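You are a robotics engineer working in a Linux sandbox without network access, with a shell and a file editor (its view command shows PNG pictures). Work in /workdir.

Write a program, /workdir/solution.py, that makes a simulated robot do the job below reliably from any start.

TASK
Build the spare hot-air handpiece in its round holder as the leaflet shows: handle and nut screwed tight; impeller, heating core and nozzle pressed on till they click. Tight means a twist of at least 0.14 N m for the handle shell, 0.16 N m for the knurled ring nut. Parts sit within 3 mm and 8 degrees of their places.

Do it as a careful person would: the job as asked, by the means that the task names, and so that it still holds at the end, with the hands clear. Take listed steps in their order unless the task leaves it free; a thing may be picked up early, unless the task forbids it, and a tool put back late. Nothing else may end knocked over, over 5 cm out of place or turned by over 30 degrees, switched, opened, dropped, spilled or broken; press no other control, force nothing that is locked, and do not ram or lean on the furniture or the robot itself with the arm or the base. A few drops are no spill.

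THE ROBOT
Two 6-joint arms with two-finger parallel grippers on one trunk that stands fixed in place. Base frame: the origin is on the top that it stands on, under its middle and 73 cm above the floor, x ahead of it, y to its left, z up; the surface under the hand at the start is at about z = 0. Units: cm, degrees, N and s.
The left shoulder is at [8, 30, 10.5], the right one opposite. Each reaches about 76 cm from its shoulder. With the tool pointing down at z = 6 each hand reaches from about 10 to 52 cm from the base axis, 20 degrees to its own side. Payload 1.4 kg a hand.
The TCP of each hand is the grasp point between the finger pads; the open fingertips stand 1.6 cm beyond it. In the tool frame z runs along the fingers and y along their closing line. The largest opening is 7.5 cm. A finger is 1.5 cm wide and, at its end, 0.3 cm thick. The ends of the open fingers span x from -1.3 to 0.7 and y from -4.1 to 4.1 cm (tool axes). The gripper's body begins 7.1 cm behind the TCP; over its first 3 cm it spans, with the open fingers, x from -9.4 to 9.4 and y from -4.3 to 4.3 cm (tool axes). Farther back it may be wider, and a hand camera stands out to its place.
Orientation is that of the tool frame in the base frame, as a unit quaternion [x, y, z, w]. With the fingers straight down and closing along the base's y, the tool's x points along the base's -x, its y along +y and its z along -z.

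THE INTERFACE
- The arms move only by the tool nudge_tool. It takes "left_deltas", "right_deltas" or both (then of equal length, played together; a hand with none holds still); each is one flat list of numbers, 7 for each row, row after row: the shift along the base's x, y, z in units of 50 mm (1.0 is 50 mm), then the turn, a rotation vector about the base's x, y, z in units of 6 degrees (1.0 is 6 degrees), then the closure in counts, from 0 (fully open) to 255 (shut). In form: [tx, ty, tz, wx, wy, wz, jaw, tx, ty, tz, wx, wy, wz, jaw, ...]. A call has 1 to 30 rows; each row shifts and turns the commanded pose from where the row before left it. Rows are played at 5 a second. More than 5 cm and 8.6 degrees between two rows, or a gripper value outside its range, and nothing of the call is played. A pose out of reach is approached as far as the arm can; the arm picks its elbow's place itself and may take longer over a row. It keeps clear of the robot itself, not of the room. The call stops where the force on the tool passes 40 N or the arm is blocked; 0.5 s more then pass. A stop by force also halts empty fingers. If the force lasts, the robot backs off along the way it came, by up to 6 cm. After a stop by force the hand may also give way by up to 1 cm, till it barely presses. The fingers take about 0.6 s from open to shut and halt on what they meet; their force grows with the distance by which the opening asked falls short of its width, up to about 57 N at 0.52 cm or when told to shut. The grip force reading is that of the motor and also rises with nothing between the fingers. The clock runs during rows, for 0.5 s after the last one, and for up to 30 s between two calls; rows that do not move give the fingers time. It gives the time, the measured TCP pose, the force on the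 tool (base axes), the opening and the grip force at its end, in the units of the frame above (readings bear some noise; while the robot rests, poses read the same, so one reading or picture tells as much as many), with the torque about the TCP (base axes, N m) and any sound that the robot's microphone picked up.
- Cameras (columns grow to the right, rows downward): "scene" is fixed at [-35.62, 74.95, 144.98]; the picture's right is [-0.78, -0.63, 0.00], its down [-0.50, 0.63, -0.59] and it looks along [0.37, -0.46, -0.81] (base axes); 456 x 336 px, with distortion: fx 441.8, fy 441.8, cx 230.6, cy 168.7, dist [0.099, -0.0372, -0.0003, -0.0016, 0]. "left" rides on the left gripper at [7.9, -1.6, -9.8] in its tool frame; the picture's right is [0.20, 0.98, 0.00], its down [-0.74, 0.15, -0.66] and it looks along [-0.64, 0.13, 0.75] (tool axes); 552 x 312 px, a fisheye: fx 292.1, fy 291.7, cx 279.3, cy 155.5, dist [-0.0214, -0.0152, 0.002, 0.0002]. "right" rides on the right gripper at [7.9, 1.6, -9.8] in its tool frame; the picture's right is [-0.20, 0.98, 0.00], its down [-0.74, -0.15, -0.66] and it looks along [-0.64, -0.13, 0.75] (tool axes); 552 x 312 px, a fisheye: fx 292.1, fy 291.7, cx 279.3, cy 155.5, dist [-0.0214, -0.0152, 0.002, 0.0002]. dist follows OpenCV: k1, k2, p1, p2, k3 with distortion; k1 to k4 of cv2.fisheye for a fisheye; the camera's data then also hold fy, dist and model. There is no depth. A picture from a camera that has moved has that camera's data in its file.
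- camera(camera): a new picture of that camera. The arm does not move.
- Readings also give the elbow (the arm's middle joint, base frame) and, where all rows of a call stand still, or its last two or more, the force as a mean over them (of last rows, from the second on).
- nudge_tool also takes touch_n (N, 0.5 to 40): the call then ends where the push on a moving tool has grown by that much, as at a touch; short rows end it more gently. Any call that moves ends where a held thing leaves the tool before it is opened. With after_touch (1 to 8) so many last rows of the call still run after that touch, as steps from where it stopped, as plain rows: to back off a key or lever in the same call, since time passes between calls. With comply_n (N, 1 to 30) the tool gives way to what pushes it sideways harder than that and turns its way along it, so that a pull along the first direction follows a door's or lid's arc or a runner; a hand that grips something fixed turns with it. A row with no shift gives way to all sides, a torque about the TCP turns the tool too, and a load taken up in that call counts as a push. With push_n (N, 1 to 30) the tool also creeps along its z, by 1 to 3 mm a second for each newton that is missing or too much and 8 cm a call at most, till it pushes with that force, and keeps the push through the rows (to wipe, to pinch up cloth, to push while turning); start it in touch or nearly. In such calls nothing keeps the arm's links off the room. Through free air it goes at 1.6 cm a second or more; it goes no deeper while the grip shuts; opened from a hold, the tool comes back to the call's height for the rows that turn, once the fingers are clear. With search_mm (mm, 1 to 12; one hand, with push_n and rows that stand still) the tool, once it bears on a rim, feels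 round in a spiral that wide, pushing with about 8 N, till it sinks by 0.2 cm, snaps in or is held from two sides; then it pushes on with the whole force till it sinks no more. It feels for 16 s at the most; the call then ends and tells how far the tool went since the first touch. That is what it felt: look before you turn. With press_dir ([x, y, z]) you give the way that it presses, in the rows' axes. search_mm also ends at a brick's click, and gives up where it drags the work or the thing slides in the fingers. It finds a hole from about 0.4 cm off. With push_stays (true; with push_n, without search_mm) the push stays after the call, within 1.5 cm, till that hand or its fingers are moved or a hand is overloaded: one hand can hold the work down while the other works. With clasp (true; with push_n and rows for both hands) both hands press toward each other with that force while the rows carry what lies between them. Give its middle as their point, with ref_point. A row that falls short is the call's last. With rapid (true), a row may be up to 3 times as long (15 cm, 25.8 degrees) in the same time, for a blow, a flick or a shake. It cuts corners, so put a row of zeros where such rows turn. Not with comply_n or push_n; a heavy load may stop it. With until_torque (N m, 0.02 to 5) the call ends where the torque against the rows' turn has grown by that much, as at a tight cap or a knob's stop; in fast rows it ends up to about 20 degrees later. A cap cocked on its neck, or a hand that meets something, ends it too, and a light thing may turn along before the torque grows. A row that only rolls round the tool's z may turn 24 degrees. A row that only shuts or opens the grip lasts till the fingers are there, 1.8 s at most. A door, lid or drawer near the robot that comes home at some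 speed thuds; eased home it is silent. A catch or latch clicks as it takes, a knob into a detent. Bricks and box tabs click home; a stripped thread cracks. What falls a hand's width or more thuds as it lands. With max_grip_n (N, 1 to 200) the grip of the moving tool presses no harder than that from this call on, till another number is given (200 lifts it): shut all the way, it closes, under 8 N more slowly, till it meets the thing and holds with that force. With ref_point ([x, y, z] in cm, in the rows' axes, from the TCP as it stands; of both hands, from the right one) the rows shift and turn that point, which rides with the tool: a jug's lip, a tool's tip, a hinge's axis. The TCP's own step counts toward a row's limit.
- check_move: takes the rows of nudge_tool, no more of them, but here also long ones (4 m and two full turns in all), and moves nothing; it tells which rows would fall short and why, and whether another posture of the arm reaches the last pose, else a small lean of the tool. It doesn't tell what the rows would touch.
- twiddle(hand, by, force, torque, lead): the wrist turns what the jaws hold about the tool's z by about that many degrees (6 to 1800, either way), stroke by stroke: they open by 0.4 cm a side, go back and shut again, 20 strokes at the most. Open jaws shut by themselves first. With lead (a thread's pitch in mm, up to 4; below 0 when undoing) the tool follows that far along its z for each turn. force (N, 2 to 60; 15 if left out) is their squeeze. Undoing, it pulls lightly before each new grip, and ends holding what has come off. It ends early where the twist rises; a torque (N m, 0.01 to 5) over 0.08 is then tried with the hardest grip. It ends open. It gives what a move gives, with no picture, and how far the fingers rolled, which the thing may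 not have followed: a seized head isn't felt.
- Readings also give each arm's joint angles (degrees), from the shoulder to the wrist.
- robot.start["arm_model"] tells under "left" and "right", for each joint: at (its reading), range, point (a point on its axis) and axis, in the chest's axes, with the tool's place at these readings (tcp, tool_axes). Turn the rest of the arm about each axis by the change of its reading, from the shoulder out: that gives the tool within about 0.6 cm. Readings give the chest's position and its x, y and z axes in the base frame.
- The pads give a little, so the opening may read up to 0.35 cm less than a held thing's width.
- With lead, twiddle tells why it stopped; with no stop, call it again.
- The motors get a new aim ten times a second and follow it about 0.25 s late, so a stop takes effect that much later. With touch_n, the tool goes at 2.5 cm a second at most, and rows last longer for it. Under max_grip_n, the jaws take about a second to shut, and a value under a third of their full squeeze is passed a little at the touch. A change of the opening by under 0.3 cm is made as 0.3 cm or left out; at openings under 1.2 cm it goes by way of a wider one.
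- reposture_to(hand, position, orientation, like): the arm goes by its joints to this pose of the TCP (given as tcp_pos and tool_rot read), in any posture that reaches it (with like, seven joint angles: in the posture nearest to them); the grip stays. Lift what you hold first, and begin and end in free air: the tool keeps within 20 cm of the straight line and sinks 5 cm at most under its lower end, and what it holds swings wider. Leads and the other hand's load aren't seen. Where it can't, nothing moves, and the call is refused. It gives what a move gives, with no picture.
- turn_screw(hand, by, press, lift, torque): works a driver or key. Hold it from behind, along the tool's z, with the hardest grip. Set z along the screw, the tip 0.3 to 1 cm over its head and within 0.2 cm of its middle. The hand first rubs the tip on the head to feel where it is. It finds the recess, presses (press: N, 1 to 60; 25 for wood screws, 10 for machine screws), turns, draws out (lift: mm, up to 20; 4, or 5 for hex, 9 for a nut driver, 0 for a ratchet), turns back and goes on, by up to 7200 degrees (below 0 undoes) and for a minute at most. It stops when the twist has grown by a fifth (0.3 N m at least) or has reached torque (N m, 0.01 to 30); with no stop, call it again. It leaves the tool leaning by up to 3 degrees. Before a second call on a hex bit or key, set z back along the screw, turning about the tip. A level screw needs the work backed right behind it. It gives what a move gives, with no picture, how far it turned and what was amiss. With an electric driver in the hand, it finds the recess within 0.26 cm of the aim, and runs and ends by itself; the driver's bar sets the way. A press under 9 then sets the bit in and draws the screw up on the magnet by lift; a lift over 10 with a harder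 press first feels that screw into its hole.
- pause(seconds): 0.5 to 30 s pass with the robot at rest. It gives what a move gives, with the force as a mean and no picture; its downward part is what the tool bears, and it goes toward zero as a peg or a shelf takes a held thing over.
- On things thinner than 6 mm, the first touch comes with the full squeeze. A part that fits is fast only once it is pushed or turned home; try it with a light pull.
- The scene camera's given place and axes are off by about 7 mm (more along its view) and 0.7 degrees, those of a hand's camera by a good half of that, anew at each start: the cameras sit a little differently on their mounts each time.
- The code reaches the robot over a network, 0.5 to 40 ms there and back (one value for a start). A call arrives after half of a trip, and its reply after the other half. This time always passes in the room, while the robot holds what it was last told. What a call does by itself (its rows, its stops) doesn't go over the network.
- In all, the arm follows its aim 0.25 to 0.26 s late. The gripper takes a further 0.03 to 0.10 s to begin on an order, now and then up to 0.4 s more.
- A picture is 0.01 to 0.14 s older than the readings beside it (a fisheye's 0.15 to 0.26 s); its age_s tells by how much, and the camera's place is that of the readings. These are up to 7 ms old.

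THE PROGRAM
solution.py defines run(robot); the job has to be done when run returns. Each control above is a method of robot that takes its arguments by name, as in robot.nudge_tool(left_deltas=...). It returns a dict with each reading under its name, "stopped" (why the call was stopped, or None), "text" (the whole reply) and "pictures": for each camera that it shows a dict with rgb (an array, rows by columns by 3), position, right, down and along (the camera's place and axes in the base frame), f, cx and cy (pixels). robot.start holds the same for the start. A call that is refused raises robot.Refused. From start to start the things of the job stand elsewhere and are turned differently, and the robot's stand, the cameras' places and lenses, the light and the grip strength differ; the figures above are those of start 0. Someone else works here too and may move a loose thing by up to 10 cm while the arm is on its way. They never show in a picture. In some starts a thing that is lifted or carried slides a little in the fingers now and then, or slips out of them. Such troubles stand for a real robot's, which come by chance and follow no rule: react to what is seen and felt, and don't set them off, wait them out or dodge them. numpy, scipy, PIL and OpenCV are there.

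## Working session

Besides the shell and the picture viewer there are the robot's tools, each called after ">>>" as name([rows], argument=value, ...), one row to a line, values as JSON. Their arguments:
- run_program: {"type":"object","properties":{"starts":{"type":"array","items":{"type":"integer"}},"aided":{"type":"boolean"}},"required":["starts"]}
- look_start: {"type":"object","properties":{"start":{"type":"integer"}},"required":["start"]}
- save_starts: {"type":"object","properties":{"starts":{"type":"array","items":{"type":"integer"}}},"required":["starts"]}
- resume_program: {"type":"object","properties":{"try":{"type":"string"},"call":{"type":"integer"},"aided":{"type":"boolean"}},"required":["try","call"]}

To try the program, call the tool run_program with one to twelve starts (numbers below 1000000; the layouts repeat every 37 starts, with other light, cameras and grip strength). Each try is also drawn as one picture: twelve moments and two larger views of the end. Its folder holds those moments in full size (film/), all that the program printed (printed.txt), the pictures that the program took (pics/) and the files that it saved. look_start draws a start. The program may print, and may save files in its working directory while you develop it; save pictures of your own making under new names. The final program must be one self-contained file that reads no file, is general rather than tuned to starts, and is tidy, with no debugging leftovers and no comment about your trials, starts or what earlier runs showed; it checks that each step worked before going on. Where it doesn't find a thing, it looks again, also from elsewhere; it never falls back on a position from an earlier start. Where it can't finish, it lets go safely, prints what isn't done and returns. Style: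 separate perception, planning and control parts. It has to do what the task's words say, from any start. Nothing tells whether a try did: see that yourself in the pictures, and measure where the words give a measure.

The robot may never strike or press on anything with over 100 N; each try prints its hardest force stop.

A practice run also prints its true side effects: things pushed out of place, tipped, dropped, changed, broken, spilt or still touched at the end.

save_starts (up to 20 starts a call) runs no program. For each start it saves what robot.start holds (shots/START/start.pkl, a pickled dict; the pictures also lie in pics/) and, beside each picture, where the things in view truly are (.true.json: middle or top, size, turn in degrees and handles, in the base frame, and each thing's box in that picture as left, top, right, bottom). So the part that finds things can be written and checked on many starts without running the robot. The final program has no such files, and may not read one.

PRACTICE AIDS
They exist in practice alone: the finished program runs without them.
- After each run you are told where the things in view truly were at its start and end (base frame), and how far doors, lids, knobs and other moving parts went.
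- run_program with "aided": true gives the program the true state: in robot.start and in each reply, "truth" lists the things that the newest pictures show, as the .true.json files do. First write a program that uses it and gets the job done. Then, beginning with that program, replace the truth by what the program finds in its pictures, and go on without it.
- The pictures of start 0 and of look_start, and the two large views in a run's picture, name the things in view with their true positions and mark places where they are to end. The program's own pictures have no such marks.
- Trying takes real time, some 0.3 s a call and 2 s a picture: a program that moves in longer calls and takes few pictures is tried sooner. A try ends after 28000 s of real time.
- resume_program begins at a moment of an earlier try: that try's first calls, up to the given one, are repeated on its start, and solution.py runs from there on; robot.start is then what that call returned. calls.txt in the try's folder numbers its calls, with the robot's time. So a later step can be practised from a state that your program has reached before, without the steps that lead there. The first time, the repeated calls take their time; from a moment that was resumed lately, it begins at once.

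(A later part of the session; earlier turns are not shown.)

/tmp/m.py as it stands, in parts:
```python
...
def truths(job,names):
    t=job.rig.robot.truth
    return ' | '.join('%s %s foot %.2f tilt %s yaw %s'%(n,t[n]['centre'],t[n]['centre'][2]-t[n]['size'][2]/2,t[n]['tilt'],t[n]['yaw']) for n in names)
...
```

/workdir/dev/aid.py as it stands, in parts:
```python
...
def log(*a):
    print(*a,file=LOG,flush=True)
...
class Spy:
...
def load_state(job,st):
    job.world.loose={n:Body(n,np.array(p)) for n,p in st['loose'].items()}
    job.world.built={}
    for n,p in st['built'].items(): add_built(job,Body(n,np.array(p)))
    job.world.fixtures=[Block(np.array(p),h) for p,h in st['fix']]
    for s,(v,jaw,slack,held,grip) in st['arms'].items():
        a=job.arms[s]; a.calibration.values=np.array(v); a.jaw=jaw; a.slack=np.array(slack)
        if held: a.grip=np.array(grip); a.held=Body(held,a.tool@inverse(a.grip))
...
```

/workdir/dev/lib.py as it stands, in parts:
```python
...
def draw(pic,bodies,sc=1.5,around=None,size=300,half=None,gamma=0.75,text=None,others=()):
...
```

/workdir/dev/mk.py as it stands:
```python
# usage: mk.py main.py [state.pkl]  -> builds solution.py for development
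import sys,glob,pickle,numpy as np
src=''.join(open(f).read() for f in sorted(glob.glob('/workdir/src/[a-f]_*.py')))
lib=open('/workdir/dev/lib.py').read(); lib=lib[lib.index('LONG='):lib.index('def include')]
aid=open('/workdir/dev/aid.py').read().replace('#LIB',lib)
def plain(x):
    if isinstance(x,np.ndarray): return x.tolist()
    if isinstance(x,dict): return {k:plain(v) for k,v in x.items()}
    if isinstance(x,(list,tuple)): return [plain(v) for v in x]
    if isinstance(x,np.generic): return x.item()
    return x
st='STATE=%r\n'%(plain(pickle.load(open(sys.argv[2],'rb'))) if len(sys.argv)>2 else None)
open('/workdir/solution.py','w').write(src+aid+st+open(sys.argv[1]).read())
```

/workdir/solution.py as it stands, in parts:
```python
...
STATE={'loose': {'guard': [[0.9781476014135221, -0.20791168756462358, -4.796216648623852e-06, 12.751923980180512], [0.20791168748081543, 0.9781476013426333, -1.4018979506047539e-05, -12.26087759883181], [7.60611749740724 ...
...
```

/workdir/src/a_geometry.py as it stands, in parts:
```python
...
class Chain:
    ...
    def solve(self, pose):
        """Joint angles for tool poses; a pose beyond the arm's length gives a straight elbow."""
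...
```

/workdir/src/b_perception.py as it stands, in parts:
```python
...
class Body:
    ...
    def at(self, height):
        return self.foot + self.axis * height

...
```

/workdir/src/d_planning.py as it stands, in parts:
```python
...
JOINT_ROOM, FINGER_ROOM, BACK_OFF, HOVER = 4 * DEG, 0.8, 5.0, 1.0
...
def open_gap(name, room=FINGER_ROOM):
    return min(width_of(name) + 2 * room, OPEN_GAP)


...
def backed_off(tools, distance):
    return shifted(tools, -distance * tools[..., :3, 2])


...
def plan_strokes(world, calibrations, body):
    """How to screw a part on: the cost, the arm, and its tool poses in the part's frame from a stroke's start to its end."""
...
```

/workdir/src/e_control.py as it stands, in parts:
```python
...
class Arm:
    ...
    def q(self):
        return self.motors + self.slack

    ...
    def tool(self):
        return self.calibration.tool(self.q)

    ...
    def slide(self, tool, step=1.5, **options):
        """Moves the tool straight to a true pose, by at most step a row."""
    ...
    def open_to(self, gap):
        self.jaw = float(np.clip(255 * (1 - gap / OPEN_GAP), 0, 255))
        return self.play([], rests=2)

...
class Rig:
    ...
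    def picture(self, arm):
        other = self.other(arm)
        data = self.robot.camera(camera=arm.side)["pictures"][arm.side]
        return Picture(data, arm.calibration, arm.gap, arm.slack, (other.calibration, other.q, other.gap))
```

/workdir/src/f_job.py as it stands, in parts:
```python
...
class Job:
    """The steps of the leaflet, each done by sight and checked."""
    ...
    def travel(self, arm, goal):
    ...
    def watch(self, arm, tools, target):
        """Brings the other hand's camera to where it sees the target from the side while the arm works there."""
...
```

View /workdir/view/q.png

```text
The path /workdir/view/q.png does not exist. Please provide a valid path.
```

```bash
cd /workdir; ls runs/018_start1/pics | sort -n | head -3;  ls runs/017_start1/pics | sort -n | tail -5
cat > dev/m2.py <<'E'

def run(robot):
    job=Job(Spy(robot)); load_state(job,STATE)
    for s,a in job.arms.items(): log(s,a.tool[:3,3],a.tool[:3,2],a.tool[:3,0],a.gap,a.jaw,a.force)
    b=job.world.built['nut']; log(b.pose)
    cost,side,tools=plan_strokes(job.world,job.rig.calibrations,b); arm=job.arms[side]; tools=b.pose@tools
    def snap(n):
        ps=[job.rig.picture(a) for a in job.arms.values()]
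        cv2.imwrite('w_%s.jpg'%n,np.hstack([draw(p,list(job.world.built.values()),1) for p in ps])); log(n,truths(job,['nut','barrel']),[(a.tool[:3,3],a.force) for a in job.arms.values()])
    snap('0')
    job.watch(arm,[tools[0],tools[len(tools)//2],tools[-1],backed_off(tools[0],5)],b.at(0.5)); snap('1')
    arm.open_to(open_gap('nut',0.55))
    job.travel(arm,arm.calibration.solve(backed_off(tools[0],BACK_OFF))); snap('2')
    arm.slide(backed_off(tools[0],2.5)); snap('3')
    arm.slide(tools[0]); snap('4'); log(tools[0])
E
cat dev/m0.py dev/m2.py > /tmp/m.py; python3 dev/mk.py /tmp/m.py runs/017_start1/state_nut.pkl
```

```text
963_left.json
963_left.png
978_right.json
933_left.png
961_right.json
961_right.png
962_left.json
962_left.png
```

>>> resume_program(try="017_start1", call=897, aided=true)

```text
start 1: the program crashed; ended at 1075 s after 2 calls; force stops 0; side effects: none; picture: runs/019_start1/film.png
truly, at the start (base frame, cm): blower drum middle [22.8, -4.5, 2.0], turned -167.0 degrees; blower motor middle [20.3, 18.9, 2.6], turned 133.0 degrees; yellow damper ring middle [35.9, 35.8, 1.4], turned -161.0 degrees; blue grip sleeve middle [39.1, 26.5, 2.5], turned 19.0 degrees; red trim ring middle [46.1, 10.6, 0.6], turned -169.0 degrees; mica sleeve middle [28.7, 11.5, 2.5], turned 84.0 degrees; steel barrel middle [34.4, -15.0, 3.7], turned -25.0 degrees; orange insulating ring middle [34.9, -7.2, 0.4], turned -152.0 degrees; perforated heat guard middle [12.8, -12.2, 1.6], turned 102.0 degrees; white impeller middle [40.9, -7.0, 0.7], turned -80.0 degrees; handle shell middle [20.6, 8.2, 2.3], turned -29.0 degrees; ceramic heating core middle [40.9, 13.0, 0.9], turned 89.0 degrees; knurled ring nut middle [42.1, -16.1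, 1.4], turned 54.0 degrees; brass nozzle middle [20.9, -18.0, 1.1], turned 23.0 degrees; scrap tray middle [26.5, -36.5, 0.9], turned -90.0 degrees; leaflet middle [49.4, -47.0, 13.3], turned -90.0 degrees
truly, at the end (base frame, cm): blower drum middle [32.1, 4.1, 3.3], turned -90.0 degrees; blue grip sleeve middle [34.1, 5.1, 11.2], turned -16.0 degrees; red trim ring middle [34.5, 5.5, 14.3], turned 178.0 degrees; steel barrel middle [35.2, 6.2, 19.9], turned -30.0 degrees; orange insulating ring middle [35.0, 6.8, 23.4], turned -168.0 degrees; handle shell middle [34.0, 5.1, 10.7], turned 47.0 degrees; knurled ring nut middle [35.1, 6.5, 24.3], turned 70.0 degrees; brass nozzle middle [20.9, -18.0, 1.1], turned 23.0 degrees; leaflet middle [61.1, 2.4, 13.3], turned -87.0 degrees; scrap tray middle [26.5, -36.5, 0.9], turned -90.0 degrees
Traceback (most recent call last):
  File "solution.py", line 1541, in run
    snap('0')
    ~~~~^^^^^
  File "solution.py", line 1540, in snap
    cv2.imwrite('w_%s.jpg'%n,np.hstack([draw(p,list(job.world.built.values()),1) for p in ps])); log(n,truths(job,['nut','barrel']),[(a.tool[:3,3],a.force) for a in job.arms.values()])
                                        ~~~~^^^^^^^^^^^^^^^^^^^^^^^^^^^^^^^^^^^^
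  File "solution.py", line 1343, in draw
    im=cv2.warpAffine((255*(pic.rgb[...,::-1]/255.)**gamma).astype('u1'),M,wh,flags=cv2.INTER_CUBIC)
cv2.error: OpenCV(4.12.0) /io/opencv/modules/imgproc/src/imgwarp.cpp:2729: error: (-215:Assertion failed) (M0.type() == CV_32F || M0.type() == CV_64F) && M0.rows == 2 && M0.cols == 3 in function 'warpAffine'
```

```bash
cd /workdir; cut -c1-330 runs/019_start1/log.txt; python3 -c "
import cv2,numpy as np
cv2.imwrite('view/q.png',np.vstack([cv2.imread('runs/019_start1/w_%d.jpg'%i) for i in (0,2,4)]))"
```

```text
left [26.09 17.77 25.59] [ 0.65 -0.39 -0.65] [-0.58  0.29 -0.76] 4.19 114.24 [0.5 0.4 0.1]
right [30.4   1.23 21.28] [ 0.46  0.48 -0.75] [-0.52 -0.53 -0.67] 5.21 78.87999999999998 [ 0.3 -0.1 -1.7]
[[ 1.    0.   -0.   33.04]
 [-0.    1.   -0.    3.98]
 [ 0.    0.    1.   15.46]
 [ 0.    0.    0.    1.  ]][ WARN:0@0.008] global loadsave.cpp:275 findDecoder imread_('runs/019_start1/w_0.jpg'): can't open/read file: check file path/integrity
[ WARN:0@0.008] global loadsave.cpp:275 findDecoder imread_('runs/019_start1/w_2.jpg'): can't open/read file: check file path/integrity
[ WARN:0@0.008] global loadsave.cpp:275 findDecoder imread_('runs/019_start1/w_4.jpg'): can't open/read file: check file path/integrity
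Traceback (most recent call last):
  File "<string>", line 3, in <module>
    cv2.imwrite('view/q.png',np.vstack([cv2.imread('runs/019_start1/w_%d.jpg'%i) for i in (0,2,4)]))
    ~~~~~~~~~~~^^^^^^^^^^^^^^^^^^^^^^^^^^^^^^^^^^^^^^^^^^^^^^^^^^^^^^^^^^^^^^^^^^^^^^^^^^^^^^^^^^^^^
cv2.error: OpenCV(4.12.0) :-1: error: (-5:Bad argument) in function 'imwrite'
> Overload resolution failed:
>  - img data type = object is not supported
>  - Expected Ptr<cv::UMat> for argument 'img'
```

View /workdir/view/q.png

```text
The path /workdir/view/q.png does not exist. Please provide a valid path.
```

```bash
cd /workdir; python3 -c "
import cv2,numpy as np
cv2.imwrite('view/q.png',np.vstack([cv2.imread('runs/017_start1/'+f) for f in ('v132_meas_insulator.jpg','v141_meas_insulator.jpg','v088_meas_barrel.jpg')]))"
```

```text
(no output)
```

View /workdir/view/q.png

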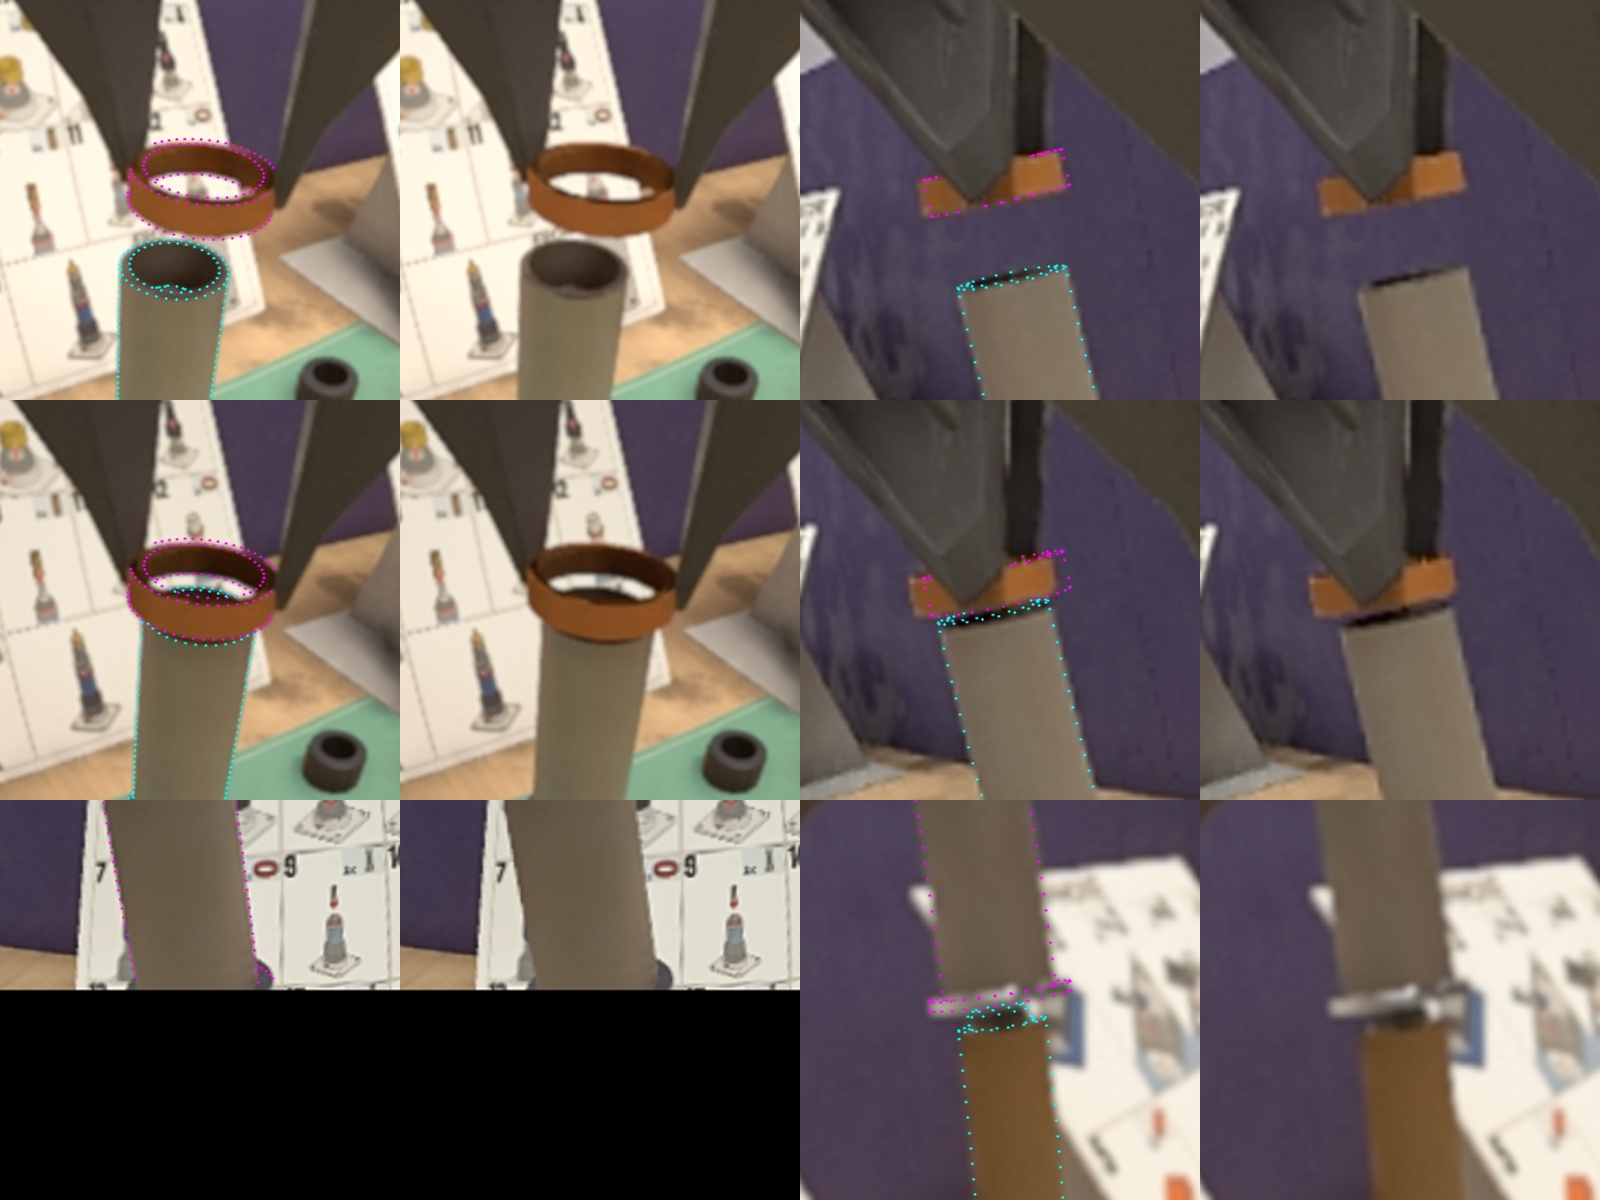

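```bash
cd /workdir; grep -n -A14 "measure impeller" runs/012_start1/log.txt | cut -c1-150 | tail -22; cat dev/base2.py | head -60
```

```text
57:162 t=189 measure impeller est [33.27  3.87  8.12] tilt 0.7 err [0.6  0.68 0.17] mm tilt_true 0 | motor est [32.99  3.96  1.34] tilt 1.6 err [-0.67
58:169 t=193 measure impeller est [32.81  3.93  7.09] tilt 1.8 err [ 0.94  0.24 -0.12] mm tilt_true 1 | motor est [33.01  3.97  1.32] tilt 1.9 err [-0
59-== state over_impeller call 170
60-    want 6.72 foot z 6.37 lat [-0.3   0.22] F [-0.3  0.4  2. ] T [0.02 0.   0.02] gap 3.79
61-    want 6.57 foot z 6.36 lat [-0.33 -0.19] F [0.5 0.8 0.5] T [-0.01  0.02 -0.02] gap 3.79
62-    want 6.42 foot z 6.28 lat [ 0.46 -1.21] F [0.6 0.9 0.5] T [-0.02  0.   -0.03] gap 3.79
63-    want 6.27 foot z 6.15 lat [ 0.86 -1.48] F [ 0.5  0.2 -0.2] T [-0.02 -0.01  0.  ] gap 3.79
64-    want 6.12 foot z 6.13 lat [ 1.17 -1.12] F [0.6 0.2 0.5] T [ 0.01  0.03 -0.05] gap 3.79
65-    want 5.97 foot z 6.12 lat [ 0.25 -0.24] F [ 0.2 -0.9 -0.5] T [ 0.   -0.05  0.02] gap 3.79
66-    want 5.82 foot z 5.91 lat [-0.22  0.46] F [ 0.  -1.  -0.2] T [ 0.04 -0.02  0.  ] gap 3.79
67-    want 5.67 foot z 5.91 lat [-0.01  0.43] F [-0.9 -0.4  0.4] T [0.   0.01 0.01] gap 3.79
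68-    want 5.52 foot z 5.72 lat [-0.18  0.41] F [0.8 0.9 0.7] T [-0.03  0.01  0.02] gap 3.79
69-    want 5.37 foot z 5.61 lat [-0.21  0.48] F [ 0.1 -0.7 -0.5] T [-0.03 -0.01  0.03] gap 3.79
70-    want 5.22 foot z 5.40 lat [ 0.03 -0.47] F [ 0.1 -0.4  3.1] T [-0.03  0.03 -0.01] gap 3.79
71-    want 5.07 foot z 5.40 lat [ 0.73 -0.55] F [-0.2  0.6  2. ] T [-0.01  0.03  0.04] gap 3.79
72-    want 4.92 foot z 5.39 lat [ 0.92 -0.16] F [0.1 0.6 1.5] T [-0.05  0.02  0.  ] gap 3.79
--
120:231 t=272 measure impeller est [32.95  3.84  5.36] tilt 0.6 err [ 0.42 -1.68  0.55] mm tilt_true 0 | motor est [33.    3.87  1.2 ] tilt 0.9 err [ 
121-== state impeller call 231
import numpy as np, cv2, time, pickle
np.set_printoptions(precision=2, suppress=True, linewidth=200)
class Arm:
    def __init__(s,robot,side,S):
        s.r=robot; s.side=side; s.S=S; s.jaw=0; s.K=Kin(robot.start,side)
        s.cp=s.pos; s.cR=s.rot
    @property
    def pos(s): return np.array(s.S['last'][s.side+'_tcp_pos'])
    @property
    def rot(s): return Rot.from_quat(s.S['last'][s.side+'_tool_rot'])
    @property
    def q(s): return np.array(s.S['last'][s.side+'_joint angles'])[s.K.u]
    @property
    def F(s): return np.array(s.S['last'][s.side+'_contact_force'])
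    @property
    def gap(s): return s.S['last'][s.side+'_finger_gap']
    def rows(s,dp,dr,n=None,step=4.0,astep=8):
        rv=dr.as_rotvec(degrees=True)
        if n is None: n=int(max(1,np.ceil(np.linalg.norm(dp)/step),np.ceil(np.linalg.norm(rv)/astep)))
        return [list(np.asarray(dp)/n/5)+list(rv/n/6)+[s.jaw] for _ in range(n)]
    def play(s,rows,**kw):
        r=s.r.nudge_tool(**{s.side+'_deltas':[float(x) for row in rows for x in row]},**kw)
        s.S['last']=r
        return r
    def can(s,p,R):
        q,e=s.K.ik(np.array(p,float),R.as_matrix(),s.K.at if s.side=='right' else np.array([0,25,75,80,90,0.]))
        return e<0.02 and np.all(q>s.K.rng[:,0]+1.5) and np.all(q<s.K.rng[:,1]-1.5) and q[2]>12
    def go(s,p,R=None,n=None,quiet=False,**kw):
        R=s.cR if R is None else R
        p=np.array(p,float)
        rows=s.rows(p-s.cp,R*s.cR.inv(),n=n)
        r=s.play(rows,**kw)
        s.cp=p; s.cR=R
        if not quiet: print(s.side,'go',p,'->',s.pos,'rot err',(R*s.rot.inv()).as_rotvec(degrees=True),r['stopped'],s.F,s.q)
        if r['stopped']: s.cp=s.pos; s.cR=s.rot
        return r
    def shot(s,out,tag=None):
        r=s.r.camera(camera=s.side)
        out.append(dict(side=s.side,pic=r['pictures'][s.side],truth=r.get('truth'),q=s.q,pos=s.pos,rot=s.rot.as_matrix(),gap=s.gap,tag=tag,cp=s.cp,cR=s.cR.as_matrix()))
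        return out[-1]
```

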